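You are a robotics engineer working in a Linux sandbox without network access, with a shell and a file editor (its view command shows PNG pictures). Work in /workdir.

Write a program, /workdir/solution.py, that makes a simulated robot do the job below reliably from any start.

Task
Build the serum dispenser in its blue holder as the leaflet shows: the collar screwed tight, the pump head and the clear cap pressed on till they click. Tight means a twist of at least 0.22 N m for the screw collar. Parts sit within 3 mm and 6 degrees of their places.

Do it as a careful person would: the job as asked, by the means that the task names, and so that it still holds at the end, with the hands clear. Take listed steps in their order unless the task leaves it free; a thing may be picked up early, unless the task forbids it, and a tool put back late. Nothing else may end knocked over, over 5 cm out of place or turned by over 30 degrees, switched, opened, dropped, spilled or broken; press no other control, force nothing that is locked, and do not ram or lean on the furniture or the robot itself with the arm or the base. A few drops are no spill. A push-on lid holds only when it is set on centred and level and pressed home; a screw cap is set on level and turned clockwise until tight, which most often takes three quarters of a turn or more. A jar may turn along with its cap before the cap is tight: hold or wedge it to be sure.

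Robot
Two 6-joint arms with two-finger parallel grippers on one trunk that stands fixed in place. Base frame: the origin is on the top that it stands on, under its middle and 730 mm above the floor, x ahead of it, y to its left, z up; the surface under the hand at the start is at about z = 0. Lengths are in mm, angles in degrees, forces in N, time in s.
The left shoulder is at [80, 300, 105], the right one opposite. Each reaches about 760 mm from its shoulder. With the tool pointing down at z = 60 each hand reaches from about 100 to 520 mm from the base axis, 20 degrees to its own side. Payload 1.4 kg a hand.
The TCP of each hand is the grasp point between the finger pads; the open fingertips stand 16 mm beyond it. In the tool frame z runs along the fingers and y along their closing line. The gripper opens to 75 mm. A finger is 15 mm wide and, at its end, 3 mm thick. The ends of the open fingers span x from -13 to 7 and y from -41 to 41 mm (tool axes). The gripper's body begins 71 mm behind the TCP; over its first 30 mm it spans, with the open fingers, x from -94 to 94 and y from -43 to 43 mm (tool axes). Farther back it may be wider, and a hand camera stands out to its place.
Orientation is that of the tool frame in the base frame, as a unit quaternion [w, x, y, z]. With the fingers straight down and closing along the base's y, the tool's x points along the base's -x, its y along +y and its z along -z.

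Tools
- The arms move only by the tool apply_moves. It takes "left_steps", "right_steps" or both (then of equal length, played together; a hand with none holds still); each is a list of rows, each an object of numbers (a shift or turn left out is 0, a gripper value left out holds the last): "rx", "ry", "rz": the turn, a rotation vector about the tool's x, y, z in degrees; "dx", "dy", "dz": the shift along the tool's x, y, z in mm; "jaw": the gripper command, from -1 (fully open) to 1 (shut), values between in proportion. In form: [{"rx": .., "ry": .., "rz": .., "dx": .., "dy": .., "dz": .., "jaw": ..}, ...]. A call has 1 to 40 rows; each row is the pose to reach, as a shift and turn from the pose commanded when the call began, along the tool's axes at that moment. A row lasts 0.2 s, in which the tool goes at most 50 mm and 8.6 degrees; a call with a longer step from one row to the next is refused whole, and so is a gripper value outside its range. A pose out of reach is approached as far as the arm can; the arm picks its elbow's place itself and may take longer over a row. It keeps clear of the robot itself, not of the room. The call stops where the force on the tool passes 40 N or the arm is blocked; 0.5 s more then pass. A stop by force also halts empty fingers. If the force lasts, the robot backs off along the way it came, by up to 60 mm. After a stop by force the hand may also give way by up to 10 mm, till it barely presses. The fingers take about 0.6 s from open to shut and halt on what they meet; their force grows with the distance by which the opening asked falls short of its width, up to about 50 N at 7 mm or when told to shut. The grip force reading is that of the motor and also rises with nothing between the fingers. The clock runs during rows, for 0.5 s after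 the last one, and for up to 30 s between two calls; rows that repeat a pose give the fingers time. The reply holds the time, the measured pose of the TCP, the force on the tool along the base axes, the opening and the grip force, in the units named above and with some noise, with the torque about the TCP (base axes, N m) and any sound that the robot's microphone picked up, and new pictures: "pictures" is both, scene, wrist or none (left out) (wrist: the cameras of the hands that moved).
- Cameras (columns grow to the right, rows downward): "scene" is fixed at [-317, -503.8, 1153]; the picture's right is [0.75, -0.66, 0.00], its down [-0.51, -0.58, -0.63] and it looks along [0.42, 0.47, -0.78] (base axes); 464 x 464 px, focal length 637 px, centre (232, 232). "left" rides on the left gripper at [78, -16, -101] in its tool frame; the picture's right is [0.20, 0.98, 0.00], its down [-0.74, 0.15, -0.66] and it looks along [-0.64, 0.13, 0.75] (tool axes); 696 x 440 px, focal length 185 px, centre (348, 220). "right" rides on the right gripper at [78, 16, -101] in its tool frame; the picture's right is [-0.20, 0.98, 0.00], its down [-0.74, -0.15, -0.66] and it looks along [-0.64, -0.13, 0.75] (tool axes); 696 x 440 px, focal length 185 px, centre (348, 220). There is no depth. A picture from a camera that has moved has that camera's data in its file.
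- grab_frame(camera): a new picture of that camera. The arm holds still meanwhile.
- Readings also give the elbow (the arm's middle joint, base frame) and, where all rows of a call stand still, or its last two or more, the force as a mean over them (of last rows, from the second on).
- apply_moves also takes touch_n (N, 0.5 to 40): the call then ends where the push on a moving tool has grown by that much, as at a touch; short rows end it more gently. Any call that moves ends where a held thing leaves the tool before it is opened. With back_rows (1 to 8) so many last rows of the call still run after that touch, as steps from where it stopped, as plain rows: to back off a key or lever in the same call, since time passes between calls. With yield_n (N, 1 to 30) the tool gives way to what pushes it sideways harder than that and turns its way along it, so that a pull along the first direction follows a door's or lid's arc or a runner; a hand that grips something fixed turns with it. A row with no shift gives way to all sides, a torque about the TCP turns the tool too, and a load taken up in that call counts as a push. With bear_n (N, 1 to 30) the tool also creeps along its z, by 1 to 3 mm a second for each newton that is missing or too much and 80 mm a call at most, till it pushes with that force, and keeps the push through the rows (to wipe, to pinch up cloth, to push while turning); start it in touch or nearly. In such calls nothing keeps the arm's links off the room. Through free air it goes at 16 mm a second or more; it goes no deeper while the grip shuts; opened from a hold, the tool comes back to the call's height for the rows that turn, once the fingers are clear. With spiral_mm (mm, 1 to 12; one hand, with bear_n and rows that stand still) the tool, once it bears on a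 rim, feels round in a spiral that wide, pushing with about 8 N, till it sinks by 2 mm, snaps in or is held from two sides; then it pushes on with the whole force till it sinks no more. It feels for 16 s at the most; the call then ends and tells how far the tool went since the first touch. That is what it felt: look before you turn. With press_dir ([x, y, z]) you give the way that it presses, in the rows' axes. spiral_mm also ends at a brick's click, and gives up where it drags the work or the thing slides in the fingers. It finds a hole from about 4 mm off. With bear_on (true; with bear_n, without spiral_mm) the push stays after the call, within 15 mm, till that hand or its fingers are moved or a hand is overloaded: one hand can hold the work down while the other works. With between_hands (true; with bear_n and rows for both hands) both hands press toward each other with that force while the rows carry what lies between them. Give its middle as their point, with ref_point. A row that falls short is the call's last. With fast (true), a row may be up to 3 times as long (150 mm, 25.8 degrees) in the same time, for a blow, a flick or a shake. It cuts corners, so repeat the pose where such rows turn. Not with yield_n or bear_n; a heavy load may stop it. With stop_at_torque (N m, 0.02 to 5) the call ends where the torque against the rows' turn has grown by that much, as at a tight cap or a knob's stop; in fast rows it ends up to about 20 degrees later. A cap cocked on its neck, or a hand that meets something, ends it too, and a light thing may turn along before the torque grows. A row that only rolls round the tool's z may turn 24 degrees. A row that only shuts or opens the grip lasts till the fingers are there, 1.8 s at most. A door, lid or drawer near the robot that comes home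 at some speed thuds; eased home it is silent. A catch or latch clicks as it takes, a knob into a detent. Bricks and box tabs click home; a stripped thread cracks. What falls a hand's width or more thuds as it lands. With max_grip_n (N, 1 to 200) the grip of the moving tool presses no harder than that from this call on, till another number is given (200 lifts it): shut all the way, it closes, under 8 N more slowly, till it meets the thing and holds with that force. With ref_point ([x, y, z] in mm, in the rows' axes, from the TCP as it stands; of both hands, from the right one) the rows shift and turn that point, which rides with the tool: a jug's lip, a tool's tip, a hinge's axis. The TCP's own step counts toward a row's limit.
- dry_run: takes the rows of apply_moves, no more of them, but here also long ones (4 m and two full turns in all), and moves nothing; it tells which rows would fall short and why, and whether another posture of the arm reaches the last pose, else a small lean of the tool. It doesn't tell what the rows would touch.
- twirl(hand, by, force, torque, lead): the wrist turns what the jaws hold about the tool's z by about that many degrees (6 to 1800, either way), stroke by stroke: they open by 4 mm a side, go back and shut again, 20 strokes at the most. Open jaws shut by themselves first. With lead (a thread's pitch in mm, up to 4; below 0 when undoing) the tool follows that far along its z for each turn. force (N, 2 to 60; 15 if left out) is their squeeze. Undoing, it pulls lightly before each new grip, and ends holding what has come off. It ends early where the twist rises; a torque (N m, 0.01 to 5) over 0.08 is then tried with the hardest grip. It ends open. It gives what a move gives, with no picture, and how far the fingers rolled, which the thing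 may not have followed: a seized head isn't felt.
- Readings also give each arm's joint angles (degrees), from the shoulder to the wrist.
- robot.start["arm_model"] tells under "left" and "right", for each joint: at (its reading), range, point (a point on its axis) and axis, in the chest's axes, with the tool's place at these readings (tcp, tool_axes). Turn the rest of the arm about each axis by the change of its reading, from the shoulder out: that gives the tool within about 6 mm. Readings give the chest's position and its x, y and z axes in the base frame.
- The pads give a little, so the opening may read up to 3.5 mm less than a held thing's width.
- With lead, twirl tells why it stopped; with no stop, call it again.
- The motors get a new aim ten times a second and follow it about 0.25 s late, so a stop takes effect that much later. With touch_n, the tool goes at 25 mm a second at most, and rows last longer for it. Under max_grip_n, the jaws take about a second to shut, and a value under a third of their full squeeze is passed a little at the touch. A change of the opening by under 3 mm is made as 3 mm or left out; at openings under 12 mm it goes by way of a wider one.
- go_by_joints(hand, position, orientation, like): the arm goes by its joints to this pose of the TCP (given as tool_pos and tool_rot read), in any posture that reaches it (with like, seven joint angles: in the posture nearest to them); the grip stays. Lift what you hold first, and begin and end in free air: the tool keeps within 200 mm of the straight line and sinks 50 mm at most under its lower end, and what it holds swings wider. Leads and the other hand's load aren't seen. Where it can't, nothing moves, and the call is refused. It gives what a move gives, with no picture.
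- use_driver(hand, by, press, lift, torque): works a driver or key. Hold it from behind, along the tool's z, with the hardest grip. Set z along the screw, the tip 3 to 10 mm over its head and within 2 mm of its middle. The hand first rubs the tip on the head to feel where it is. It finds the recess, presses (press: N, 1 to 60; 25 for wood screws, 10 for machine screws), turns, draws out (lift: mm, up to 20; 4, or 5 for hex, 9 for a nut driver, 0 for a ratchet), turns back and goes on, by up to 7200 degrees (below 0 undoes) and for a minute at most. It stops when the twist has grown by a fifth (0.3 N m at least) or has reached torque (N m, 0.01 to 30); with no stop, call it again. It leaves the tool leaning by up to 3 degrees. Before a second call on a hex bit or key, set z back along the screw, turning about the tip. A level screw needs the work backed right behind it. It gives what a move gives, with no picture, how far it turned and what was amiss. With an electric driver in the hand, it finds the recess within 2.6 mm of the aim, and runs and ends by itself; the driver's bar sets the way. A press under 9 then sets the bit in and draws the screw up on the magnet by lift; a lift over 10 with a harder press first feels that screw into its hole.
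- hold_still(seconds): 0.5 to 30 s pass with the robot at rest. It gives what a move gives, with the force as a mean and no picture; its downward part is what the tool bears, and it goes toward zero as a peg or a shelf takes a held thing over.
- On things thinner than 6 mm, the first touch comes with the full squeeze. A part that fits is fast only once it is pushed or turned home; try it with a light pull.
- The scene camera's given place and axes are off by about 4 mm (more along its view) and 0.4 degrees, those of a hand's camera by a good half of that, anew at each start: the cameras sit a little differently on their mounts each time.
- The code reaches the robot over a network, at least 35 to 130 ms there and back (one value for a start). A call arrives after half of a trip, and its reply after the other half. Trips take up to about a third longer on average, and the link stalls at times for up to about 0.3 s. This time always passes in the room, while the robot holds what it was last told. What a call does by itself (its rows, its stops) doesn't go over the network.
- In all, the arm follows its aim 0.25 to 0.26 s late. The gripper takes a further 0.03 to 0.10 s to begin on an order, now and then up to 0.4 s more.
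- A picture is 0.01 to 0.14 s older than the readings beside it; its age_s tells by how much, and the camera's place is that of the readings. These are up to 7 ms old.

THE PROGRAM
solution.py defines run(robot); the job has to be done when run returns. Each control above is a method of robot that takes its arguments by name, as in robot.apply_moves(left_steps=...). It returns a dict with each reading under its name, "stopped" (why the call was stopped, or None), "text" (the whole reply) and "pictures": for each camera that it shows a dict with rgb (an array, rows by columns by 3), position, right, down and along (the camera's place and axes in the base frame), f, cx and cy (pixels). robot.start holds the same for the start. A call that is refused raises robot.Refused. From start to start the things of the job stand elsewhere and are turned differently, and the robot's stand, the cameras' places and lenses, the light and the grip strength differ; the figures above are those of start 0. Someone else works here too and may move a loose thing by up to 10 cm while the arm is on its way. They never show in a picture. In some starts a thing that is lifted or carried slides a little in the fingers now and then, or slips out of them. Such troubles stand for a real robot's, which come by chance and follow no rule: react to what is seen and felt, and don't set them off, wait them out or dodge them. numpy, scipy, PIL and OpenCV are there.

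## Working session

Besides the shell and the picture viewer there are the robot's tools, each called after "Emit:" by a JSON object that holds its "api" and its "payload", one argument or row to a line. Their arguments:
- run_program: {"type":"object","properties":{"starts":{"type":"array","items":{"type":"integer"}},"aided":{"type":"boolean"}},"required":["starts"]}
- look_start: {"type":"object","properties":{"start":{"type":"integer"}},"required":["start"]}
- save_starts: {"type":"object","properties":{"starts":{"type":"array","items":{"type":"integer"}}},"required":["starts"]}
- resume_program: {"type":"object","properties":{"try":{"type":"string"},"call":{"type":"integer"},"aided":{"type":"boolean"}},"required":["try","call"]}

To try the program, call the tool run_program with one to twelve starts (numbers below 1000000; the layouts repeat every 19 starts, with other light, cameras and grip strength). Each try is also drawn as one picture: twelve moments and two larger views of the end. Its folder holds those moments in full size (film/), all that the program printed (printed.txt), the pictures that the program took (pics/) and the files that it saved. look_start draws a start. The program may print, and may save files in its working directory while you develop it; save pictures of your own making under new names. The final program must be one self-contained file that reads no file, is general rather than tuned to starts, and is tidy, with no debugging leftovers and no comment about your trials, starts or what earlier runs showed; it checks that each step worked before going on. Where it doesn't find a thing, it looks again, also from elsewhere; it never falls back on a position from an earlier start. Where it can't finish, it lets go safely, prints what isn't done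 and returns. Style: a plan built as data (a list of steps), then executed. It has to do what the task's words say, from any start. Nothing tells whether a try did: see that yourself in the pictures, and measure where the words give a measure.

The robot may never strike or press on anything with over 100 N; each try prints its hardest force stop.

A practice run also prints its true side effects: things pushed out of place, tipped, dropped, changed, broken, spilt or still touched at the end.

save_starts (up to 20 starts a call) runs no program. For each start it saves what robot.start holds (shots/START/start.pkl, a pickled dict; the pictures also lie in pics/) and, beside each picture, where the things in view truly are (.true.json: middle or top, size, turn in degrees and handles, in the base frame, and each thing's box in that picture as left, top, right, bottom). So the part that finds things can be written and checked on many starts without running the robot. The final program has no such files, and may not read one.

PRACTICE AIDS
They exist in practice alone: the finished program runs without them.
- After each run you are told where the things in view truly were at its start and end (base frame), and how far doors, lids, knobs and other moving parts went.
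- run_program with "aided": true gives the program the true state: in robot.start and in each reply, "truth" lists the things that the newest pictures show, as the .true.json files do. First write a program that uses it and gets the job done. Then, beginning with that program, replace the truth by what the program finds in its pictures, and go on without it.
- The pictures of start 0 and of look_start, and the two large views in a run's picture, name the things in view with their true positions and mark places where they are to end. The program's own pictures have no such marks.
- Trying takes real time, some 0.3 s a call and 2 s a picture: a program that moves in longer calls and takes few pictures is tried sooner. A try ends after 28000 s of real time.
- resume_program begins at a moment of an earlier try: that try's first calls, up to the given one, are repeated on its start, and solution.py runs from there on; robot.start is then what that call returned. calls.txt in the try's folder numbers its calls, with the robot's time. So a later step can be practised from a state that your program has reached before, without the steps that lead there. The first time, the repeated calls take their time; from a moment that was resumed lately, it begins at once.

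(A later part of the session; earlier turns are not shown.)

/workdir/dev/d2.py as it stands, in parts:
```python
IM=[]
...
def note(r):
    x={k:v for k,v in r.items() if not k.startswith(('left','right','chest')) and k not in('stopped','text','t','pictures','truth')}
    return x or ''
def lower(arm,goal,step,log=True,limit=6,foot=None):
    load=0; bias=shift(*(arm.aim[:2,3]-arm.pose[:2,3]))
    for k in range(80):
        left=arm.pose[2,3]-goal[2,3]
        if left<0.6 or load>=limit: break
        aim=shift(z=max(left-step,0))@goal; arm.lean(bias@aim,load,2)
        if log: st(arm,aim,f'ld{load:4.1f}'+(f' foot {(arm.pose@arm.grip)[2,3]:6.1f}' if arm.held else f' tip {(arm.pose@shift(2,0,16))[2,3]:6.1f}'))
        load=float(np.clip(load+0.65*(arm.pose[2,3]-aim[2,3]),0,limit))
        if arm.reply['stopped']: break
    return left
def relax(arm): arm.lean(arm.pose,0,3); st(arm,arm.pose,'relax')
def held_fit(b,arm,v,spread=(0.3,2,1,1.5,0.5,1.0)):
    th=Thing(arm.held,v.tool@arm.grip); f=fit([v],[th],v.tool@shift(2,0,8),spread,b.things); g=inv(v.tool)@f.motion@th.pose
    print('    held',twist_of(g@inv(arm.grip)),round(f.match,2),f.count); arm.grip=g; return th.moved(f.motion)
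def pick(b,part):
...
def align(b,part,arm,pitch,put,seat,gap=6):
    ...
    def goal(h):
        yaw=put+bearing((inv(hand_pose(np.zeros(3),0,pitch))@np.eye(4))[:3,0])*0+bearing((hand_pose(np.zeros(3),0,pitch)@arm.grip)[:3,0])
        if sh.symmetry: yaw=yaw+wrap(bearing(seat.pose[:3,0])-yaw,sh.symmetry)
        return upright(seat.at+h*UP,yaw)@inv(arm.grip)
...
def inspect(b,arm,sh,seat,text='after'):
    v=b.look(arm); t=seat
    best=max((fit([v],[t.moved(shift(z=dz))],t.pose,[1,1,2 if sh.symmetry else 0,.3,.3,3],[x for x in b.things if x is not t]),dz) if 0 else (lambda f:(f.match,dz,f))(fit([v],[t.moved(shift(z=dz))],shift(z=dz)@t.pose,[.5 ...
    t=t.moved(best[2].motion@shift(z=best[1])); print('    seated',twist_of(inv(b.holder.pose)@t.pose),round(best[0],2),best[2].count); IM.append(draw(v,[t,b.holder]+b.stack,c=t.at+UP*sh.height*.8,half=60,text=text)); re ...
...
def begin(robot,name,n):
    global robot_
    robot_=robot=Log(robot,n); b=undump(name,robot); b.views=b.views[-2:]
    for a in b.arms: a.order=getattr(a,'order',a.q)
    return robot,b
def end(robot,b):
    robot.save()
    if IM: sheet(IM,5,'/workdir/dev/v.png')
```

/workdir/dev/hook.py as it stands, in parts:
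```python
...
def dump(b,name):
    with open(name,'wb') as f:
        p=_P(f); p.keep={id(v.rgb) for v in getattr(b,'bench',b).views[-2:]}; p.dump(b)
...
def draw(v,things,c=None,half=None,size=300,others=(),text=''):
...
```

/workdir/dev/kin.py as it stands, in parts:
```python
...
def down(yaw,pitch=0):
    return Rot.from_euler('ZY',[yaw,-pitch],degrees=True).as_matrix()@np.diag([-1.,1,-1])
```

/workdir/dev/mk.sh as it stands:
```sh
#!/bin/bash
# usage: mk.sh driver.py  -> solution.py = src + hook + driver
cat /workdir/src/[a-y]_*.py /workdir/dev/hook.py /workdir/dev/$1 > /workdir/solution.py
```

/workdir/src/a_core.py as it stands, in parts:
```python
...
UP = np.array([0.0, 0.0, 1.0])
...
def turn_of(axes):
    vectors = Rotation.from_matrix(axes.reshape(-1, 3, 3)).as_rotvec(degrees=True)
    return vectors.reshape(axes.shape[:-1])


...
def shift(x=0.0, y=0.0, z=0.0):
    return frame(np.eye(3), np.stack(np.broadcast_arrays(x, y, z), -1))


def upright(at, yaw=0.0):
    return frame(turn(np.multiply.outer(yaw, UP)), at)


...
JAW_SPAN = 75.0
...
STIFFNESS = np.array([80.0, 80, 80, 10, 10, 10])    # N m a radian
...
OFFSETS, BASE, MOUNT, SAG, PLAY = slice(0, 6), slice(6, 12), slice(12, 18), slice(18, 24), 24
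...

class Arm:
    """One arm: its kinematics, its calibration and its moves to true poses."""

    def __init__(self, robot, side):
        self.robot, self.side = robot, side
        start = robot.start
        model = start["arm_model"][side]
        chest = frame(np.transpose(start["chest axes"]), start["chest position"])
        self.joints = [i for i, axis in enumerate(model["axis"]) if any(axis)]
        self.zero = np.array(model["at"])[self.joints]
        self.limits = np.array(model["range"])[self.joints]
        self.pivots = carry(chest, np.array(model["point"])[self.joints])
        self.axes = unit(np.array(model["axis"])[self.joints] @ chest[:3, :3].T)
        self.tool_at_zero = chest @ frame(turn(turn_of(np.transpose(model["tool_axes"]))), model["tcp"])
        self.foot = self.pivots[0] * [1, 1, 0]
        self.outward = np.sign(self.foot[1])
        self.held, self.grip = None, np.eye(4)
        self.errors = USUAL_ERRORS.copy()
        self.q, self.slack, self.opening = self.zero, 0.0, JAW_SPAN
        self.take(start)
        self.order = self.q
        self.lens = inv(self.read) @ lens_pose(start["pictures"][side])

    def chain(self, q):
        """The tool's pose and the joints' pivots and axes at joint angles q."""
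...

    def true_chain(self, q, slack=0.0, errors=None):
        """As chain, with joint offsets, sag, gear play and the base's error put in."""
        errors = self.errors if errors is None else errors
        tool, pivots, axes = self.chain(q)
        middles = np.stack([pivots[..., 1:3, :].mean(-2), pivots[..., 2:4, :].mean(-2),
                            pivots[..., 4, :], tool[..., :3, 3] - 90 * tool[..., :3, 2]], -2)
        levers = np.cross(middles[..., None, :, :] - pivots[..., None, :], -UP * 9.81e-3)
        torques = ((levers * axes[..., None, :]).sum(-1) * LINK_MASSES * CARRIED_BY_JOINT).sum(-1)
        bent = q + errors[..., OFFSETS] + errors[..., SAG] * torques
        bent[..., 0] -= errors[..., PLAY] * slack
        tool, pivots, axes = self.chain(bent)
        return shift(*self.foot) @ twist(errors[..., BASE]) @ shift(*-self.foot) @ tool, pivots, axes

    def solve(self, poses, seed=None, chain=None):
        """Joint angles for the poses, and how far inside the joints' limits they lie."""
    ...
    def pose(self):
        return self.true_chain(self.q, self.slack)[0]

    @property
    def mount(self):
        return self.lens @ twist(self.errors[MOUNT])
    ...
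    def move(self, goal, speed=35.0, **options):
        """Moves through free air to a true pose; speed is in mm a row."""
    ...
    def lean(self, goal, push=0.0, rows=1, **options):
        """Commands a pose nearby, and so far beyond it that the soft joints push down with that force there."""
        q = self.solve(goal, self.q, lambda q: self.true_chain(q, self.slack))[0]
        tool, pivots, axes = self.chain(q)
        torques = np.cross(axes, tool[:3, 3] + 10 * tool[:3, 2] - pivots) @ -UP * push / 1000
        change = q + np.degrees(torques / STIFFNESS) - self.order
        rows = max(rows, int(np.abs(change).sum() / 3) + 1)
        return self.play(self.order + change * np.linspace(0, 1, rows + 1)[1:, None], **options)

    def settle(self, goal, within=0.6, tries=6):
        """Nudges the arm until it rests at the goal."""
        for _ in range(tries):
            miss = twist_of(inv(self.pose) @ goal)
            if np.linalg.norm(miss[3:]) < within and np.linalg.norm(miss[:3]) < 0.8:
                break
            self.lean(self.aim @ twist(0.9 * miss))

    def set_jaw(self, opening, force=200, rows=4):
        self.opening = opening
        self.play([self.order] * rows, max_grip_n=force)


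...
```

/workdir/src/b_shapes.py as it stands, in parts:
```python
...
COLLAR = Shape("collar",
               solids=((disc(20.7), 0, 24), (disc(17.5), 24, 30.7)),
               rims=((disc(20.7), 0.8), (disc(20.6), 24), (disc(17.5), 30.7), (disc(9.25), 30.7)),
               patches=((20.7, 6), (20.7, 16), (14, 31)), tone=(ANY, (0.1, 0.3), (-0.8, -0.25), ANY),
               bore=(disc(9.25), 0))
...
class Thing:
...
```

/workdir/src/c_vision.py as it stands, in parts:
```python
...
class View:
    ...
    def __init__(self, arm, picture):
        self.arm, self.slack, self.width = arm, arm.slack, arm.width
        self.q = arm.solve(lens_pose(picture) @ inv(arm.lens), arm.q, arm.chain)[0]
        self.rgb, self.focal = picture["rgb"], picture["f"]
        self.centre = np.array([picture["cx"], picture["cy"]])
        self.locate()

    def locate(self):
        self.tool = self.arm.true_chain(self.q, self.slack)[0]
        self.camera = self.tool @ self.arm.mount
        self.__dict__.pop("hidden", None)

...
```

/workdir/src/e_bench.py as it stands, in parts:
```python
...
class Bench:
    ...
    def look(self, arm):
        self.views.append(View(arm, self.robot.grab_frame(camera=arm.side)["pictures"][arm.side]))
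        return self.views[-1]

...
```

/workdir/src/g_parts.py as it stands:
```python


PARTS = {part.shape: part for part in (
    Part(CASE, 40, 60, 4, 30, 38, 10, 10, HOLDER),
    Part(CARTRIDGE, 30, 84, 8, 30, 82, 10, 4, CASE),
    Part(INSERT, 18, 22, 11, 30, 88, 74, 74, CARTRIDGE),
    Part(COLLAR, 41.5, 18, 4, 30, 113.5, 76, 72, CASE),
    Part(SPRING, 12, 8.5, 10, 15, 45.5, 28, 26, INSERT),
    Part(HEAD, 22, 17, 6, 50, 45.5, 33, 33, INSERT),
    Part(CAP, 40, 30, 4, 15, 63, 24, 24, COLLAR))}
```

```bash
cd /workdir && cat runs/017_start0/printed.txt; ls runs/017_start0/*.pkl
```

```text
== pump insert left 7.5 -3.3534433665144707 -46.45759150796828
158 hover    z  79.5 off [-0.93 -1.38 -0.14] rot [-0.12 -0.2  -0.39] F [0.4 0.1 2.4] w 36.0 0.1  
164 settle   z  80.2 off [ 0.52 -1.35  0.56] rot [-0.13 -0.21 -0.02] F [ 0.1  0.  -0.6] w 36.0 0.0  
    see [ 0.   -0.   -0.    0.12 -0.41  0.  ] 0.89 112
174 at       z  33.0 off [ 0.34  0.15 -0.16] rot [0.09 0.   0.06] F [ 1.9 -0.3  1. ] w 36.0 0.0  
175 shut     z  33.1 off [ 0.14  0.47 -0.06] rot [ 0.2  -0.    0.19] F [ 0.1 -0.4  0.2] w 24.1 27.8  
    see [ 0.   -0.    0.   -0.03 -0.16 -0.  ] 0.34 91
    axis in tool [ 2.18 -0.73 10.56]
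    held [ 0.   -0.01  0.    0.03 -0.19 -0.03] 0.36 89
181 over     z 147.6 off [-1.01 -0.19  0.63] rot [-0.09 -0.    0.09] F [ 1.2 -1.   0.6] w 24.0 27.1  
187 settle   z 138.7 off [ 0.24  0.28 -0.24] rot [ 0.12 -0.07 -0.11] F [ 0.5 -0.8  1.8] w 24.0 27.6  
    held [ 0.04 -2.54 -0.06  0.47  0.1   0.11] 0.39 91
    base holder [0.02 0.1 ] 0.9 173
    base case [0.37 0.18] 0.75 111
    base cartridge [-0.6   1.08] 0.82 41
194 settle   z 138.5 off [-0.15 -0.1  -0.56] rot [-0.08  0.1   0.04] F [ 0.5 -0.8  0.5] w 24.0 27.0  
    held [ 0.07 -1.96 -0.07  0.33  0.05  0.21] 0.5 91
    base holder [ 0.01 -0.11] 0.91 171
    base case [ 0.47 -0.01] 0.75 112
    base cartridge [-0.46  0.95] 0.82 39
202 ld 0.0 foot  103.8 z 137.0 off [ 0.07 -0.46  0.87] rot [ 0.04 -0.15 -0.14] F [ 1.6 -0.8  0.4] w 24.0 27.0  
203 ld 0.6 foot  101.9 z 135.0 off [-0.22 -0.32  0.57] rot [-0.11 -0.21 -0.19] F [0.4 0.2 0.8] w 24.0 26.8  
204 ld 0.9 foot   99.5 z 132.6 off [-0.39 -0.1   0.1 ] rot [-0.11 -0.21 -0.19] F [ 3.3 -4.1  2.5] w 24.0 27.0  
205 ld 1.0 foot   97.6 z 130.7 off [-0.21 -0.21  0.6 ] rot [-0.11 -0.21 -0.23] F [0.6 0.  0.4] w 24.0 27.4  
206 ld 1.4 foot   96.5 z 129.7 off [-0.07 -0.15  1.43] rot [ 0.03 -0.14 -0.15] F [ 0.3 -0.5  1.8] w 24.0 27.1  
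207 ld 2.3 foot   96.1 z 129.2 off [-0.   -0.05  2.08] rot [-0.01 -0.25 -0.11] F [-1.6  0.9  3.1] w 24.0 27.1  
208 ld 3.7 foot   96.2 z 129.3 off [-0.06 -0.07  2.6 ] rot [-0.01 -0.25 -0.04] F [-0.2 -1.2  4.5] w 24.0 27.6  
209 ld 5.4 foot   96.1 z 129.2 off [-0.23 -0.12  2.37] rot [-0.16 -0.31 -0.06] F [ 0.8 -0.8  6.8] w 24.0 27.4  
210 ld 6.9 foot   95.1 z 128.2 off [-0.34  0.26  1.53] rot [-0.01 -0.25 -0.06] F [-1.1  1.2  5.8] w 24.0 27.2  
211 ld 7.9 foot   93.0 z 126.1 off [-0.02 -0.02  0.4 ] rot [-0.01 -0.25 -0.06] F [ 0.  -0.3  6.8] w 24.0 26.9  
212 ld 8.2 foot   92.6 z 125.8 off [-0.24 -0.19  2.11] rot [-0.08 -0.09 -0.13] F [-2.5  2.4  5.5] w 24.0 27.3  
213 ld 9.5 foot   92.5 z 125.6 off [-0.16 -0.03  2.39] rot [-0.12 -0.2  -0.21] F [-0.4 -1.5 10.5] w 24.0 27.1  
214 ld11.1 foot   92.4 z 125.5 off [-0.22  0.07  2.38] rot [-0.16 -0.31 -0.04] F [ 0.6 -1.5 12.1] w 24.0 27.0  
215 ld12.6 foot   92.2 z 125.3 off [-0.3   0.08  2.32] rot [-0.11 -0.21 -0.16] F [-1.9  1.  11.2] w 23.9 26.5  
216 ld14.1 foot   92.0 z 125.1 off [-0.42 -0.06  2.3 ] rot [-0.11 -0.21 -0.14] F [ 0.3  0.4 13.6] w 23.9 26.8  
217 ld15.6 foot   91.8 z 124.9 off [-0.72  0.14  2.3 ] rot [-0.11 -0.21 -0.14] F [-0.9  1.3 14.7] w 23.9 26.3  
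218 ld17.1 foot   91.6 z 124.7 off [-0.81 -0.06  2.3 ] rot [-0.11 -0.21 -0.14] F [ 0.5 -0.6 18.1] w 23.9 26.4  
219 ld18.6 foot   91.4 z 124.5 off [-0.79 -0.01  2.3 ] rot [-0.11 -0.21 -0.21] F [ 0.2 -1.2 18.6] w 23.9 26.9  
220 ld20.1 foot   91.0 z 124.1 off [-0.75 -0.14  2.12] rot [-0.07 -0.1  -0.32] F [ 0.3  0.5 18.9] w 23.9 26.7  
221 ld21.5 foot   90.6 z 123.7 off [-0.88 -0.05  2.1 ] rot [-0.07 -0.1  -0.23] F [ 0.8 -1.6 21.2] w 23.9 26.9  
222 ld22.8 foot   90.5 z 123.6 off [-0.84 -0.11  2.4 ] rot [-0.07 -0.1  -0.22] F [-0.3 -0.5 21.9] w 23.9 26.0  
223 ld24.4 foot   89.7 z 122.8 off [-1.31  0.42  1.62] rot [-0.03  0.01 -0.24] F [ 1.1 -0.8 22.6] w 23.9 26.6  
    held [ 0.05 -0.69 -0.03  1.02 -0.17 -1.21] 0.35 81
225 relax    z 125.8 off [0. 0. 0.] rot [0. 0. 0.] F [ 2.  -2.   1.8] w 23.9 26.4  
    seated [ 0.14 -0.64  1.18 -0.81 -0.05 87.27] 0.55 102
runs/017_start0/ck_201.pkl
runs/017_start0/ck_228.pkl
runs/017_start0/log.pkl
```

View /workdir/dev/v.png

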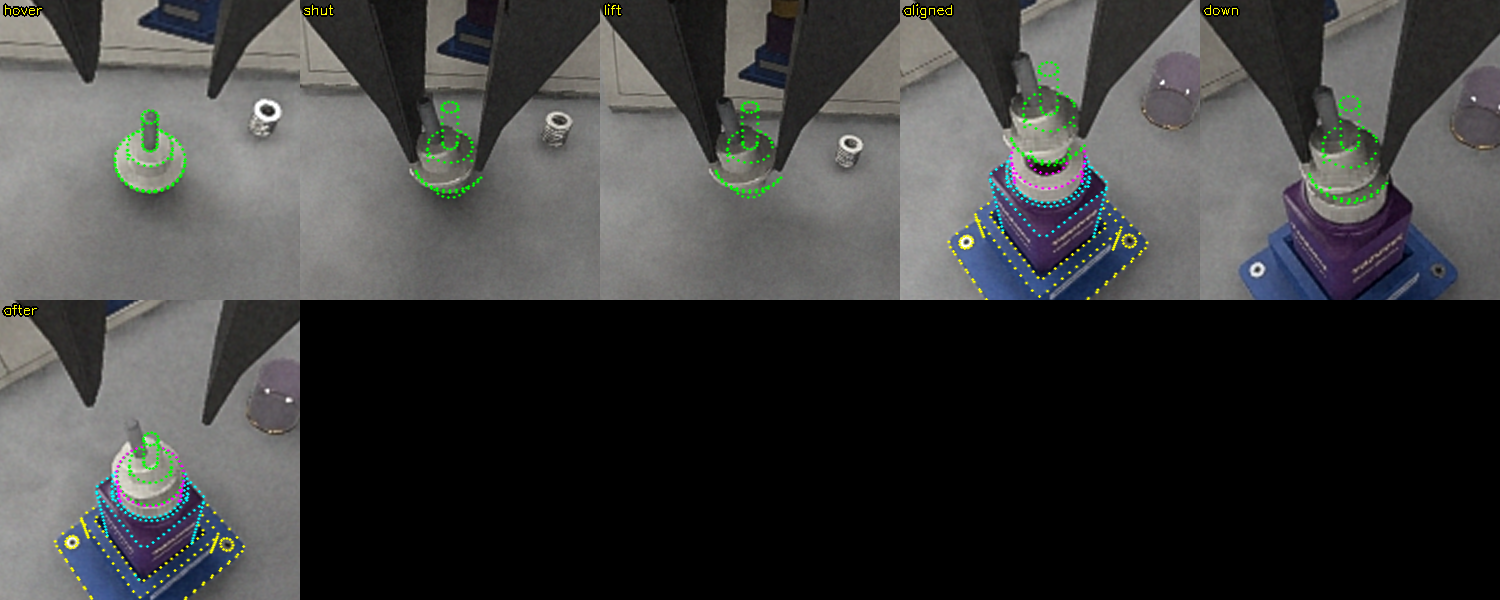

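```bash
cd /workdir && sed -i 's/Part(INSERT, 18, 22, 11, 30,/Part(INSERT, 5.7, 38, 6, 30,/' src/g_parts.py && sed -i 's/^def lower(arm,goal,step,log=True/def lower(arm,goal,step,log=True/; s/print(f.{robot_.n:3d} {tag:8s} z{arm.pose\[2,3\]:6.1f} off.,m,.rot.,turn_of(arm.pose\[:3,:3\]@goal\[:3,:3\].T),/print(f"{robot_.n:3d} {tag:8s} off",m.round(1),"rot",round(float(np.linalg.norm(turn_of(arm.pose[:3,:3]@goal[:3,:3].T))),1),/' dev/d2.py dev/d3.py && sed -n 2,4p dev/d2.py && dev/mk.sh d3.py
```

```text
def st(arm,goal,tag):
    r=arm.reply; m=arm.pose[:3,3]-goal[:3,3]
    print(f"{robot_.n:3d} {tag:8s} off",m.round(1),"rot",round(float(np.linalg.norm(turn_of(arm.pose[:3,:3]@goal[:3,:3].T))),1),'F',arm.force,'w',arm.width,r[arm.side+'_grasp_force'],r['stopped'] or '',note(r))
```

Emit:
{"api": "resume_program", "payload": {
  "try": "015_start0",
  "call": 155
}}

```text
start 0: the program ran to its end; ended at 293 s after 66 calls; force stops 0; side effects: none; picture: runs/018_start0/film.png
truly, at the start (base frame, mm): square outer case middle [242.0, 213.0, 41.0], turned -89.0 degrees; serum cartridge middle [118.0, 113.0, 44.0], turned 7.0 degrees; pump insert middle [361.0, 222.0, 23.0], turned 62.0 degrees; return spring middle [393.0, 171.0, 6.0], turned -150.0 degrees; screw collar middle [144.0, -23.0, 15.0], turned -16.0 degrees; pump head middle [175.0, 184.0, 13.0], turned 78.0 degrees; clear cap middle [277.0, -43.0, 21.0], turned 34.0 degrees; yellow hose plug middle [289.0, -185.0, 7.0], turned 180.0 degrees; black hose plug middle [243.0, -185.0, 7.0], turned 180.0 degrees; white hose plug middle [197.0, -185.0, 7.0], turned 180.0 degrees; pump stand middle [230.0, 290.0, 7.0], turned -90.0 degrees; red hose plug middle [151.0, -185.0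, 7.0], turned 180.0 degrees; serum dispenser leaflet middle [523.0, 107.0, 133.0], turned -89.0 degrees; hose chart middle [547.0, -550.0, 114.0], turned -90.0 degrees
truly, at the end (base frame, mm): square outer case middle [250.0, 100.0, 51.0], turned 179.0 degrees; serum cartridge middle [250.0, 100.0, 58.0], turned 15.0 degrees; pump insert middle [249.0, 101.0, 111.0], turned 19.0 degrees; return spring middle [393.0, 171.0, 6.0], turned -150.0 degrees; screw collar middle [144.0, -23.0, 15.0], turned -16.0 degrees; pump head middle [175.0, 184.0, 13.0], turned 78.0 degrees; clear cap middle [277.0, -43.0, 21.0], turned 34.0 degrees; pump stand middle [230.0, 290.0, 7.0], turned -90.0 degrees; black hose plug middle [243.0, -185.0, 7.0], turned 180.0 degrees; yellow hose plug middle [289.0, -185.0, 7.0], turned 180.0 degrees; white hose plug middle [197.0, -185.0, 7.0], turned 180.0 degrees; serum dispenser leaflet middle [523.0, 107.0, 133.0], turned -89.0 degrees; red hose plug middle [151.0, -185.0, 7.0], turned 180.0 degrees; hose chart middle [547.0, -550.0, 114.0], turned -90.0 degrees
off [-0.2 -0.2 -0.3] rot 0.2 F [-0.3 -0.3 -0.5] w 4.8 30.7  
    held [ 0.01 -0.3  -0.01  0.29 -0.08 -0.54] 0.82 66
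    base holder [-0.16  0.04] 0.91 171
    base case [0.33 0.16] 0.73 112
    base cartridge [-0.61  1.11] 0.85 40
192 ld 0.0 foot  103.9 off [-0.4  0.2  1.4] rot 0.2 F [ 0.1 -0.5 -0.6] w 4.8 31.0  
193 ld 0.9 foot  102.3 off [-0.4  0.1  0.8] rot 0.2 F [0.4 0.1 1. ] w 4.8 31.2  
194 ld 1.5 foot  101.7 off [-0.7  0.7  1.9] rot 0.2 F [-0.9  2.4 -0.4] w 4.8 30.6  
195 ld 2.7 foot  101.6 off [-0.9  0.4  2.4] rot 0.3 F [ 2.4 -1.2  5.9] w 4.8 30.4  
196 ld 4.3 foot  101.4 off [-0.9  0.4  2.3] rot 0.3 F [-0.7  0.3  4.1] w 4.8 30.9  
197 ld 5.8 foot  101.2 off [-0.9  0.8  2.4] rot 0.3 F [-0.6  0.6  5.2] w 4.8 30.4  
198 ld 7.3 foot  101.1 off [-0.9  0.8  2.4] rot 0.4 F [1. 0. 9.] w 4.8 30.4  
199 ld 8.9 foot  100.6 off [-1.2  0.5  2. ] rot 0.4 F [0.  0.3 8.1] w 4.8 30.9  
200 ld10.2 foot  100.4 off [-1.2  0.7  2.3] rot 0.4 F [-0.2  1.4  8.6] w 4.8 31.0  
201 ld11.6 foot  100.2 off [-1.2  0.9  2.3] rot 0.5 F [-1.1  2.   9.2] w 4.8 30.8  
202 ld13.1 foot   97.1 off [-1.   0.9 -0.6] rot 0.3 F [-1.9  1.  11.2] w 4.8 31.0  
203 ld12.7 foot   96.7 off [-1.   1.2  2.1] rot 0.3 F [ 2.1 -2.  15.3] w 4.8 30.9  
204 ld14.1 foot   94.3 off [-1.   1.3  0.1] rot 0.4 F [ 1.  -1.3 14.4] w 4.8 30.9  
205 ld14.2 foot   93.4 off [-0.9  1.4  1.6] rot 0.3 F [ 1.  -0.9 17.1] w 4.8 30.2  
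206 ld15.2 foot   93.1 off [-0.8  1.5  2.2] rot 0.3 F [-0.5  0.7 14.8] w 4.8 30.1  
207 ld16.6 foot   90.7 off [-0.8  1.3  0.1] rot 0.3 F [-1.   0.8 14.8] w 4.8 31.0  
208 ld16.7 foot   88.8 off [-1.   1.1  0.6] rot 0.3 F [ 1.8 -0.2 16.8] w 4.8 30.2  
209 ld17.1 foot   88.8 off [-1.1  1.1  2.5] rot 0.3 F [ 1.2 -0.9 17.8] w 4.8 30.9  
210 ld18.7 foot   88.4 off [-1.2  1.4  2.1] rot 0.3 F [-0.2 -0.6 20.4] w 4.8 31.1  
211 ld20.1 foot   88.2 off [-1.2  1.4  2.2] rot 0.4 F [-0.9  0.5 21.1] w 4.8 31.6  
212 ld21.6 foot   88.0 off [-1.4  1.3  2.3] rot 0.4 F [ 0.4 -0.3 22.7] w 4.8 30.6  
213 ld23.1 foot   86.1 off [-2.3  2.6  0.6] rot 0.5 F [ 0.9 -1.5 25. ] w 4.8 30.6  
214 ld23.5 foot   86.3 off [-2.2  2.5  1.1] rot 0.5 F [ 0.6 -0.8 24.4] w 4.8 31.0  
215 ld24.2 foot   86.0 off [-2.2  2.5  0.8] rot 0.5 F [ 0.9  0.  24.8] w 4.8 30.9  
216 ld24.7 foot   86.0 off [-2.4  2.5  0.7] rot 0.6 F [ 0.8 -0.6 24.4] w 4.8 30.4  
    held [ 0.01  1.6  -0.02  0.27 -0.13 -1.86] 0.77 58
218 relax    off [0. 0. 0.] rot 0.0 F [ 2.3 -2.9  2.6] w 4.8 30.4  
    seated [-0.31 -0.58  1.18 -0.52  0.22 87.39] 0.79 100
```

```bash
cd /workdir && head -22 runs/018_start0/printed.txt; ls runs/018_start0/*.pkl
```

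```text
== pump insert left 5.0 -3.3534433665144707 -46.45759150796828
158 hover    off [-0.5 -0.9  0.2] rot 0.3 F [0.4 0.1 1.3] w 24.0 0.1  
159 settle   off [-0.2 -0.4  0.1] rot 0.3 F [ 0.2 -0.7  0.2] w 24.0 0.1  
    see [-0.   -0.   -0.   -0.08 -0.1   0.  ] 0.9 109
170 at       off [0.3 0.3 0.8] rot 0.1 F [ 0.3  0.4 -0.4] w 24.0 0.0  
171 shut     off [-0.4  0.1  1.9] rot 0.6 F [ 0.1  0.1 -0.9] w 4.8 31.0  
    see [ 0.   -0.   -0.    0.79  0.81  0.  ] 0.72 67
    axis in tool [1.05 0.76 7.56]
    held [-0.03 -0.74  0.03  0.59 -0.12 -0.76] 0.75 65
177 over     off [-1.4  1.8  0.1] rot 0.4 F [ 0.7 -1.5  0.4] w 4.8 31.2  
179 settle   off [ 0.3 -0.1  0.2] rot 0.3 F [ 2.8 -3.1  1.5] w 4.8 31.3  
    held [-0.05  0.4   0.05  0.46 -0.21 -0.67] 0.8 66
    base holder [-0.08  0.26] 0.93 171
    base case [0.26 0.34] 0.72 112
    base cartridge [-0.26  1.13] 0.63 41
184 settle   off [-0.2 -0.2 -0.3] rot 0.2 F [-0.3 -0.3 -0.5] w 4.8 30.7  
    held [ 0.01 -0.3  -0.01  0.29 -0.08 -0.54] 0.82 66
    base holder [-0.16  0.04] 0.91 171
    base case [0.33 0.16] 0.73 112
    base cartridge [-0.61  1.11] 0.85 40
192 ld 0.0 foot  103.9 off [-0.4  0.2  1.4] rot 0.2 F [ 0.1 -0.5 -0.6] w 4.8 31.0  
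193 ld 0.9 foot  102.3 off [-0.4  0.1  0.8] rot 0.2 F [0.4 0.1 1. ] w 4.8 31.2  
runs/018_start0/ck_191.pkl
runs/018_start0/ck_221.pkl
runs/018_start0/log.pkl
```

View /workdir/dev/v.png

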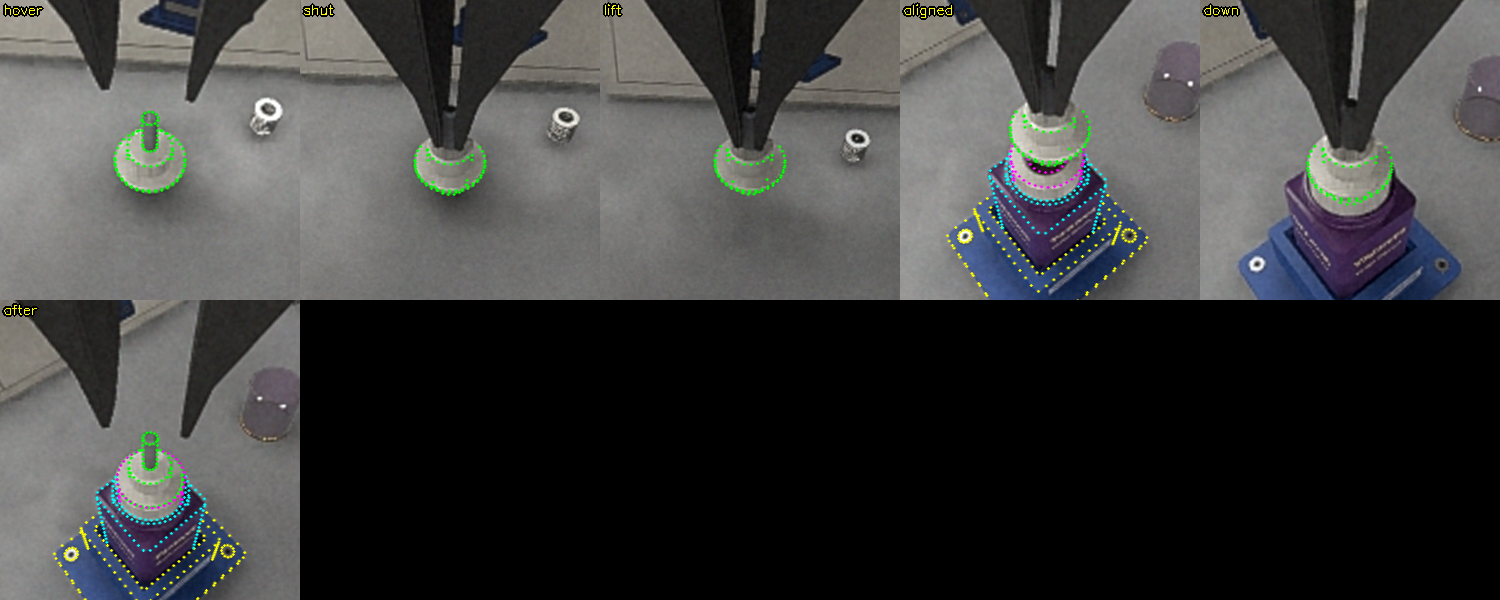

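```bash
cd /workdir && python3 - <<'E'
p='src/a_core.py'; s=open(p).read()
s=s.replace('''    def true_chain(self, q, slack=0.0, errors=None):''','''    def true_chain(self, q, slack=0.0, errors=None, push=0.0):''')
s=s.replace('''        bent = q + errors[..., OFFSETS] + errors[..., SAG] * torques
''','''        bent = q + errors[..., OFFSETS] + errors[..., SAG] * (torques - push * leverage(tool, pivots, axes))
''')
s=s.replace('''class Arm:
''','''def leverage(tool, pivots, axes):
    """The joints' torques (N m) for each newton with which the fingertips push down."""
    tips = tool[..., None, :3, 3] + 10 * tool[..., None, :3, 2]
    return np.cross(axes, tips - pivots) @ -UP / 1000


class Arm:
''')
s=s.replace("return self.true_chain(self.q, self.slack)[0]\n\n    @property\n    def mount","return self.true_chain(self.q, self.slack, push=self.push)[0]\n\n    @property\n    def mount")
s=s.replace("self.q, self.slack, self.opening = self.zero, 0.0, JAW_SPAN","self.q, self.slack, self.push, self.opening = self.zero, 0.0, 0.0, JAW_SPAN")
a=s.index("        q = self.solve(goal, self.q, lambda"); b=s.index("        rows = max(rows, int(")
s=s[:a]+'''        q = self.solve(goal, self.q, lambda q: self.true_chain(q, self.slack, push=push))[0]
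        change = q + np.degrees(push * leverage(*self.chain(q)) / STIFFNESS) - self.order
        self.push = push
'''+s[b:]
open(p,'w').write(s)
p='src/c_vision.py'; s=open(p).read()
s=s.replace("self.arm, self.slack, self.width = arm, arm.slack, arm.width","self.arm, self.slack, self.push, self.width = arm, arm.slack, arm.push, arm.width")
s=s.replace("self.tool = self.arm.true_chain(self.q, self.slack)[0]","self.tool = self.arm.true_chain(self.q, self.slack, push=self.push)[0]")
open(p,'w').write(s)
p='dev/d2.py'; s=open(p).read()
s=s.replace("a.order=getattr(a,'order',a.q)","a.order=getattr(a,'order',a.q); a.push=getattr(a,'push',0)")
s=s.replace("def held_fit","def short(r): print('   ',[l for l in r['text'].split('\\n') if not l.startswith(('left_','right_','chest','t:'))])\ndef held_fit",1)
open(p,'w').write(s)
E
cp dev/d2.py dev/d3.py && cat >> dev/d3.py <<'E'
def run(robot):
    robot,b=begin(robot,'/workdir/runs/018_start0/ck_221.pkl',221)
    try:
        part=PARTS[COLLAR]
        arm,pitch,put,seat=pick(b,part); goal=align(b,part,arm,pitch,put,seat,4); dump(b,f'ck_{robot.n}.pkl')
        lower(arm,goal(22),8,False); lower(arm,goal(-3),2.5,limit=10); v=b.look(arm); IM.append(draw(v,[held_fit(b,arm,v,(.3,2,1,1.5,.5,3))],half=50,text='down')); relax(arm)
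        dump(b,f'ck_{robot.n}.pkl')
    finally: end(robot,b)
E
dev/mk.sh d3.py
```

```text
(no output)
```

Emit:
{"api": "resume_program", "payload": {
  "try": "018_start0",
  "call": 221
}}

```text
start 0: the program ran to its end; ended at 356 s after 59 calls; force stops 0; side effects: sd collar is still touched; picture: runs/019_start0/film.png
truly, at the start (base frame, mm): square outer case middle [242.0, 213.0, 41.0], turned -89.0 degrees; serum cartridge middle [118.0, 113.0, 44.0], turned 7.0 degrees; pump insert middle [361.0, 222.0, 23.0], turned 62.0 degrees; return spring middle [393.0, 171.0, 6.0], turned -150.0 degrees; screw collar middle [144.0, -23.0, 15.0], turned -16.0 degrees; pump head middle [175.0, 184.0, 13.0], turned 78.0 degrees; clear cap middle [277.0, -43.0, 21.0], turned 34.0 degrees; yellow hose plug middle [289.0, -185.0, 7.0], turned 180.0 degrees; black hose plug middle [243.0, -185.0, 7.0], turned 180.0 degrees; white hose plug middle [197.0, -185.0, 7.0], turned 180.0 degrees; pump stand middle [230.0, 290.0, 7.0], turned -90.0 degrees; red hose plug middle [151.0, -185.0, 7.0], turned 180.0 degrees; serum dispenser leaflet middle [523.0, 107.0, 133.0], turned -89.0 degrees; hose chart middle [547.0, -550.0, 114.0], turned -90.0 degrees
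truly, at the end (base frame, mm): square outer case middle [250.0, 100.0, 51.0], turned 179.0 degrees; pump insert middle [249.0, 101.0, 111.0], turned 19.0 degrees; return spring middle [393.0, 171.0, 6.0], turned -150.0 degrees; screw collar middle [249.0, 100.0, 103.0], turned 14.0 degrees; pump head middle [175.0, 184.0, 13.0], turned 78.0 degrees; clear cap middle [277.0, -43.0, 21.0], turned 34.0 degrees; pump stand middle [230.0, 290.0, 7.0], turned -90.0 degrees; serum dispenser leaflet middle [523.0, 107.0, 133.0], turned -89.0 degrees; black hose plug middle [243.0, -185.0, 7.0], turned 180.0 degrees; yellow hose plug middle [289.0, -185.0, 7.0], turned 180.0 degrees; white hose plug middle [197.0, -185.0, 7.0], turned 180.0 degrees; red hose plug middle [151.0, -185.0, 7.0], turned 180.0 degrees; hose chart middle [547.0, -550.0, 114.0], turned -90.0 degrees
== collar left 5.0 -75.60272022942337 -46.449802214397884
225 hover    off [-0.6 -2.5  3.3] rot 0.6 F [-0.3 -0.3  0.8] w 59.8 0.1  
231 settle   off [1.6 0.4 0.4] rot 0.3 F [ 0.6  0.2 -0.2] w 59.8 0.1  
    see [-0.   -0.    0.    0.27 -0.13  0.  ] 0.82 142
243 at       off [-0.1  0.4  0.5] rot 0.2 F [-1.3 -1.3 -0.8] w 59.8 0.0  
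244 shut     off [0.9 0.1 0.8] rot 0.1 F [ 0.   0.4 -1. ] w 41.0 25.6  
    see [-0.   -0.    0.    0.79 -0.93  0.  ] 0.88 95
    axis in tool [1.09 0.59 4.43]
    held [-0.12 -0.12  0.11  0.16  0.04 -0.33] 0.84 95
251 over     off [-0.2 -0.   0.9] rot 0.3 F [ 0.  -0.2  0.9] w 41.0 26.4  
257 settle   off [-0.6  0.2  1. ] rot 0.4 F [ 1.3 -1.1  0.5] w 41.0 25.9  
    held [-0.07 -0.22  0.07  0.09  0.02 -0.15] 0.83 95
    base holder [-0.03 -0.05] 0.9 171
    base cartridge [-0.53  0.88] 0.83 26
    base pump insert [0.14 0.99] 0.69 30
261 settle   off [-0.1  0.1 -0.3] rot 0.1 F [-0.7  1.  -0.6] w 41.0 26.0  
    held [-0.05 -0.05  0.05 -0.02 -0.01  0.08] 0.85 95
    base holder [-0.19  0.18] 0.88 171
    base cartridge [ 1.11 -0.73] 0.75 33
    base pump insert [ 0.47 -0.79] 0.78 16
266 ld 0.0 foot  103.7 off [ 0.4 -0.2  1.7] rot 0.4 F [ 2.  -1.4  1.4] w 41.0 26.1  
267 ld 1.1 foot  102.2 off [ 0.3 -0.3  1. ] rot 0.3 F [ 0.1 -0.9  0.6] w 41.0 26.0  
268 ld 1.8 foot  100.2 off [ 0.7 -0.4  0.5] rot 0.3 F [-0.4 -0.7  1.8] w 41.0 26.2  
269 ld 2.1 foot   97.7 off [ 0.5 -0.6  0. ] rot 0.3 F [ 0.1 -1.1  0. ] w 41.0 25.9  
270 ld 2.1 foot   95.7 off [-0.   0.1  0.5] rot 0.4 F [ 1.6 -1.6  0.6] w 41.0 26.4  
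271 ld 2.4 foot   93.3 off [ 0.2 -0.3  0. ] rot 0.3 F [ 0.4 -0.2  0.9] w 41.0 25.8  
272 ld 2.4 foot   92.3 off [-0.4 -0.1  1.6] rot 0.3 F [ 1.1 -1.2  3.3] w 41.0 26.0  
273 ld 3.5 foot   92.3 off [-0.2 -0.1  2.4] rot 0.4 F [ 1.2 -0.5  5.4] w 41.0 25.8  
274 ld 5.1 foot   92.1 off [-0.3 -0.4  2.4] rot 0.3 F [-0.3 -0.6  6.9] w 41.0 26.3  
275 ld 6.6 foot   91.8 off [-0.1 -0.3  2.2] rot 0.5 F [-0.5  0.6  3.4] w 41.0 25.9  
276 ld 8.0 foot   88.5 off [ 1.  -0.2 -0.9] rot 0.5 F [-0.3  0.7  6.1] w 41.0 26.4  
277 ld 7.5 foot   88.3 off [ 1.  -0.2  2.3] rot 0.5 F [ 0.3 -0.1  8.3] w 41.0 25.9  
278 ld 9.0 foot   88.4 off [ 0.6 -0.4  2.6] rot 0.3 F [ 0.1 -0.6  9.6] w 41.0 26.2  
    held [ 0.05 -0.32 -0.05  0.59 -0.02 -0.55] 0.82 90
280 relax    off [0. 0. 0.] rot 0.0 F [ 0.2 -2.   0.6] w 41.0 26.2
```

```bash
cd /workdir && head -14 runs/019_start0/printed.txt; ls runs/019_start0/*.pkl
```

```text
== collar left 5.0 -75.60272022942337 -46.449802214397884
225 hover    off [-0.6 -2.5  3.3] rot 0.6 F [-0.3 -0.3  0.8] w 59.8 0.1  
231 settle   off [1.6 0.4 0.4] rot 0.3 F [ 0.6  0.2 -0.2] w 59.8 0.1  
    see [-0.   -0.    0.    0.27 -0.13  0.  ] 0.82 142
243 at       off [-0.1  0.4  0.5] rot 0.2 F [-1.3 -1.3 -0.8] w 59.8 0.0  
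244 shut     off [0.9 0.1 0.8] rot 0.1 F [ 0.   0.4 -1. ] w 41.0 25.6  
    see [-0.   -0.    0.    0.79 -0.93  0.  ] 0.88 95
    axis in tool [1.09 0.59 4.43]
    held [-0.12 -0.12  0.11  0.16  0.04 -0.33] 0.84 95
251 over     off [-0.2 -0.   0.9] rot 0.3 F [ 0.  -0.2  0.9] w 41.0 26.4  
257 settle   off [-0.6  0.2  1. ] rot 0.4 F [ 1.3 -1.1  0.5] w 41.0 25.9  
    held [-0.07 -0.22  0.07  0.09  0.02 -0.15] 0.83 95
    base holder [-0.03 -0.05] 0.9 171
    base cartridge [-0.53  0.88] 0.83 26
runs/019_start0/ck_262.pkl
runs/019_start0/ck_280.pkl
runs/019_start0/log.pkl
```

View /workdir/dev/v.png

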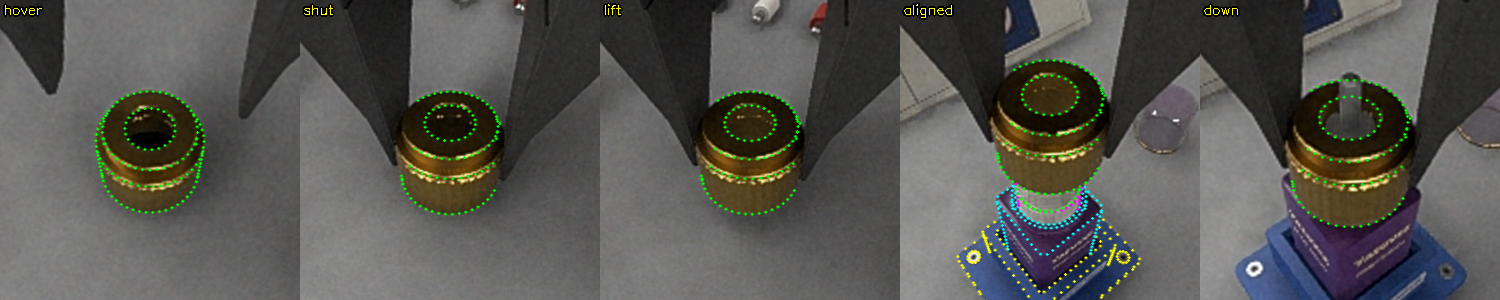

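```bash
cd /workdir && cp dev/d2.py dev/d3.py && cat >> dev/d3.py <<'E'
def run(robot):
    robot,b=begin(robot,'/workdir/runs/019_start0/ck_280.pkl',280)
    try:
        part=PARTS[COLLAR]; arm=b.arms[0]; total=0
        ax=(arm.pose@arm.grip)[:3,3]; about=lambda a: upright(ax,a)@shift(*-ax)
        home=arm.pose
        def level(P): return shift(z=arm.pose[2,3]-P[2,3])@P
        a=0; tight=False
        for stroke in range(6):
            while a>-60:
                a-=15; total+=15; g=level(about(a)@home); arm.lean(g,4,2)
                lag=(arm.order-arm.q); T=arm.reply['left_ft_torque']
                print(robot.n,total,'foot %.1f'%(arm.pose@arm.grip)[2,3],'lag6 %.2f'%lag[5],'yawlag %.2f'%turn_of(arm.pose[:3,:3]@g[:3,:3].T)[2],'Tz',T[2],'off',(arm.pose[:2,3]-g[:2,3]).round(1),arm.force.round(0),arm.width,note(arm.reply))
                if T[2]>0.4: tight=True; break
            arm.lean(arm.pose,0,2); arm.set_jaw(52)
            if tight: break
            g=level(home)
            for x in np.arange(a,61,20): arm.lean(about(x)@g,0,3)
            a=60; arm.settle(about(a)@g); arm.set_jaw(0,25,7); v=b.look(arm); IM.append(draw(v,[Thing(COLLAR,v.tool@arm.grip)],half=50))
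        v=b.look(arm); IM.append(draw(v,[Thing(COLLAR,v.tool@arm.grip)],half=50))
        arm.held=None; arm.move(shift(z=part.hover)@arm.pose,10)
        b.stack.append(inspect(b,arm,COLLAR,Thing(COLLAR,b.stack[0].pose@shift(z=74))))
        dump(b,f'ck_{robot.n}.pkl')
    finally: end(robot,b)
E
dev/mk.sh d3.py
```

```text
(no output)
```

Emit:
{"api": "resume_program", "payload": {
  "try": "019_start0",
  "call": 280
}}

```text
start 0: the program ran to its end; ended at 590 s after 147 calls; force stops 0; side effects: sd collar is still touched; picture: runs/020_start0/film.png
truly, at the start (base frame, mm): square outer case middle [242.0, 213.0, 41.0], turned -89.0 degrees; serum cartridge middle [118.0, 113.0, 44.0], turned 7.0 degrees; pump insert middle [361.0, 222.0, 23.0], turned 62.0 degrees; return spring middle [393.0, 171.0, 6.0], turned -150.0 degrees; screw collar middle [144.0, -23.0, 15.0], turned -16.0 degrees; pump head middle [175.0, 184.0, 13.0], turned 78.0 degrees; clear cap middle [277.0, -43.0, 21.0], turned 34.0 degrees; yellow hose plug middle [289.0, -185.0, 7.0], turned 180.0 degrees; black hose plug middle [243.0, -185.0, 7.0], turned 180.0 degrees; white hose plug middle [197.0, -185.0, 7.0], turned 180.0 degrees; pump stand middle [230.0, 290.0, 7.0], turned -90.0 degrees; red hose plug middle [151.0, -185.0, 7.0], turned 180.0 degrees; serum dispenser leaflet middle [523.0, 107.0, 133.0], turned -89.0 degrees; hose chart middle [547.0, -550.0, 114.0], turned -90.0 degrees
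truly, at the end (base frame, mm): square outer case middle [248.0, 101.0, 92.0], turned 177.0 degrees; pump insert middle [248.0, 102.0, 152.0], turned 17.0 degrees; return spring middle [393.0, 171.0, 6.0], turned -150.0 degrees; screw collar middle [249.0, 101.0, 139.0], turned 81.0 degrees; pump head middle [175.0, 184.0, 13.0], turned 78.0 degrees; clear cap middle [277.0, -43.0, 21.0], turned 34.0 degrees; pump stand middle [230.0, 290.0, 7.0], turned -90.0 degrees; yellow hose plug middle [289.0, -185.0, 7.0], turned 180.0 degrees; serum dispenser leaflet middle [523.0, 107.0, 133.0], turned -89.0 degrees; hose chart middle [547.0, -550.0, 114.0], turned -90.0 degrees
8 240 foot 88.3 lag6 -0.65 yawlag 0.96 Tz 0.03 off [ 1.4 -0.5] [-1.  0.  1.] 41.0 
329 255 foot 88.1 lag6 -0.54 yawlag 0.73 Tz 0.04 off [ 1.4 -0.9] [ 0. -0.  3.] 41.0 
330 270 foot 88.1 lag6 -0.58 yawlag 0.91 Tz 0.06 off [ 1.9 -1.5] [-0. -0.  2.] 41.0 
331 285 foot 87.8 lag6 -0.53 yawlag 0.80 Tz 0.04 off [ 1.5 -1.3] [ 0. -1.  2.] 41.0 
332 300 foot 87.6 lag6 -0.68 yawlag 0.97 Tz 0.07 off [ 1.5 -1.1] [ 0. -1.  3.] 41.0 
350 315 foot 86.4 lag6 -0.93 yawlag 1.26 Tz 0.08 off [ 1.7 -0.1] [ 0. -1.  2.] 41.0 
351 330 foot 86.4 lag6 -0.74 yawlag 1.06 Tz 0.02 off [ 1.5 -0.2] [-1. -0.  2.] 41.0 
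352 345 foot 86.5 lag6 -0.78 yawlag 1.11 Tz 0.07 off [ 1.9 -0.8] [ 0. -1.  3.] 41.0 
353 360 foot 86.5 lag6 -0.62 yawlag 0.86 Tz 0.01 off [ 1.8 -1.4] [ 1. -2.  2.] 41.0 
354 375 foot 86.4 lag6 -0.53 yawlag 0.82 Tz 0.09 off [ 1.7 -1.4] [-1. -0.  2.] 41.0 
355 390 foot 86.0 lag6 -0.51 yawlag 0.82 Tz 0.05 off [ 1.9 -1.6] [ 1. -1.  3.] 41.0 
356 405 foot 85.8 lag6 -0.85 yawlag 1.04 Tz 0.06 off [ 1.7 -2.3] [-1. -0.  2.] 41.0 
357 420 foot 85.8 lag6 -0.62 yawlag 0.81 Tz 0.06 off [ 1.3 -2.2] [-1. -2.  3.] 41.0 
375 435 foot 85.6 lag6 -0.79 yawlag 1.14 Tz 0.09 off [0.2 0.4] [-2. -0.  1.] 40.9 
376 450 foot 85.5 lag6 -0.90 yawlag 1.06 Tz 0.03 off [0.1 0.2] [-1.  0.  1.] 40.9 
377 465 foot 85.5 lag6 -0.74 yawlag 1.14 Tz 0.06 off [0.4 0.6] [-1.  0.  2.] 40.9 
378 480 foot 85.5 lag6 -0.48 yawlag 0.86 Tz 0.08 off [0.6 0.4] [-0.  0.  1.] 40.9 
379 495 foot 85.6 lag6 -0.72 yawlag 0.98 Tz 0.09 off [0.7 0.3] [0. 0. 1.] 40.9 
380 510 foot 85.3 lag6 -0.64 yawlag 0.98 Tz 0.04 off [ 1.4 -0.1] [ 0. -1.  3.] 40.9 
381 525 foot 85.2 lag6 -0.51 yawlag 0.96 Tz 0.07 off [ 1.7 -0.2] [ 1. -3.  4.] 40.9 
382 540 foot 84.8 lag6 -0.34 yawlag 0.80 Tz 0.07 off [ 1.9 -0.2] [-0. -0.  3.] 40.9 
400 555 foot 86.1 lag6 -0.98 yawlag 1.14 Tz 0.04 off [0.3 0.2] [-1.  0.  3.] 40.8 
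401 570 foot 86.0 lag6 -0.51 yawlag 0.81 Tz 0.1 off [0.5 0.2] [ 2. -2.  4.] 40.8 
402 585 foot 85.7 lag6 -1.02 yawlag 1.15 Tz 0.04 off [ 1.  -0.4] [-1.  0.  1.] 40.8 
403 600 foot 85.6 lag6 -1.06 yawlag 1.23 Tz 0.05 off [ 1.2 -0.5] [0. 0. 2.] 40.8 
404 615 foot 85.8 lag6 -0.52 yawlag 0.82 Tz 0.04 off [ 1.6 -0.1] [-1. -0.  1.] 40.8 
405 630 foot 85.4 lag6 -0.79 yawlag 0.83 Tz 0.04 off [ 1.3 -0.8] [ 1. -2.  3.] 40.8 
406 645 foot 85.3 lag6 -0.47 yawlag 0.72 Tz 0.07 off [ 1.5 -1. ] [-0. -0.  3.] 40.8 
407 660 foot 85.2 lag6 -0.57 yawlag 0.97 Tz 0.07 off [ 2.1 -1.1] [ 1. -1.  3.] 40.8 
    seated [-0.05 -0.6   1.18 -0.8  -0.23 86.64] 0.37 138
```

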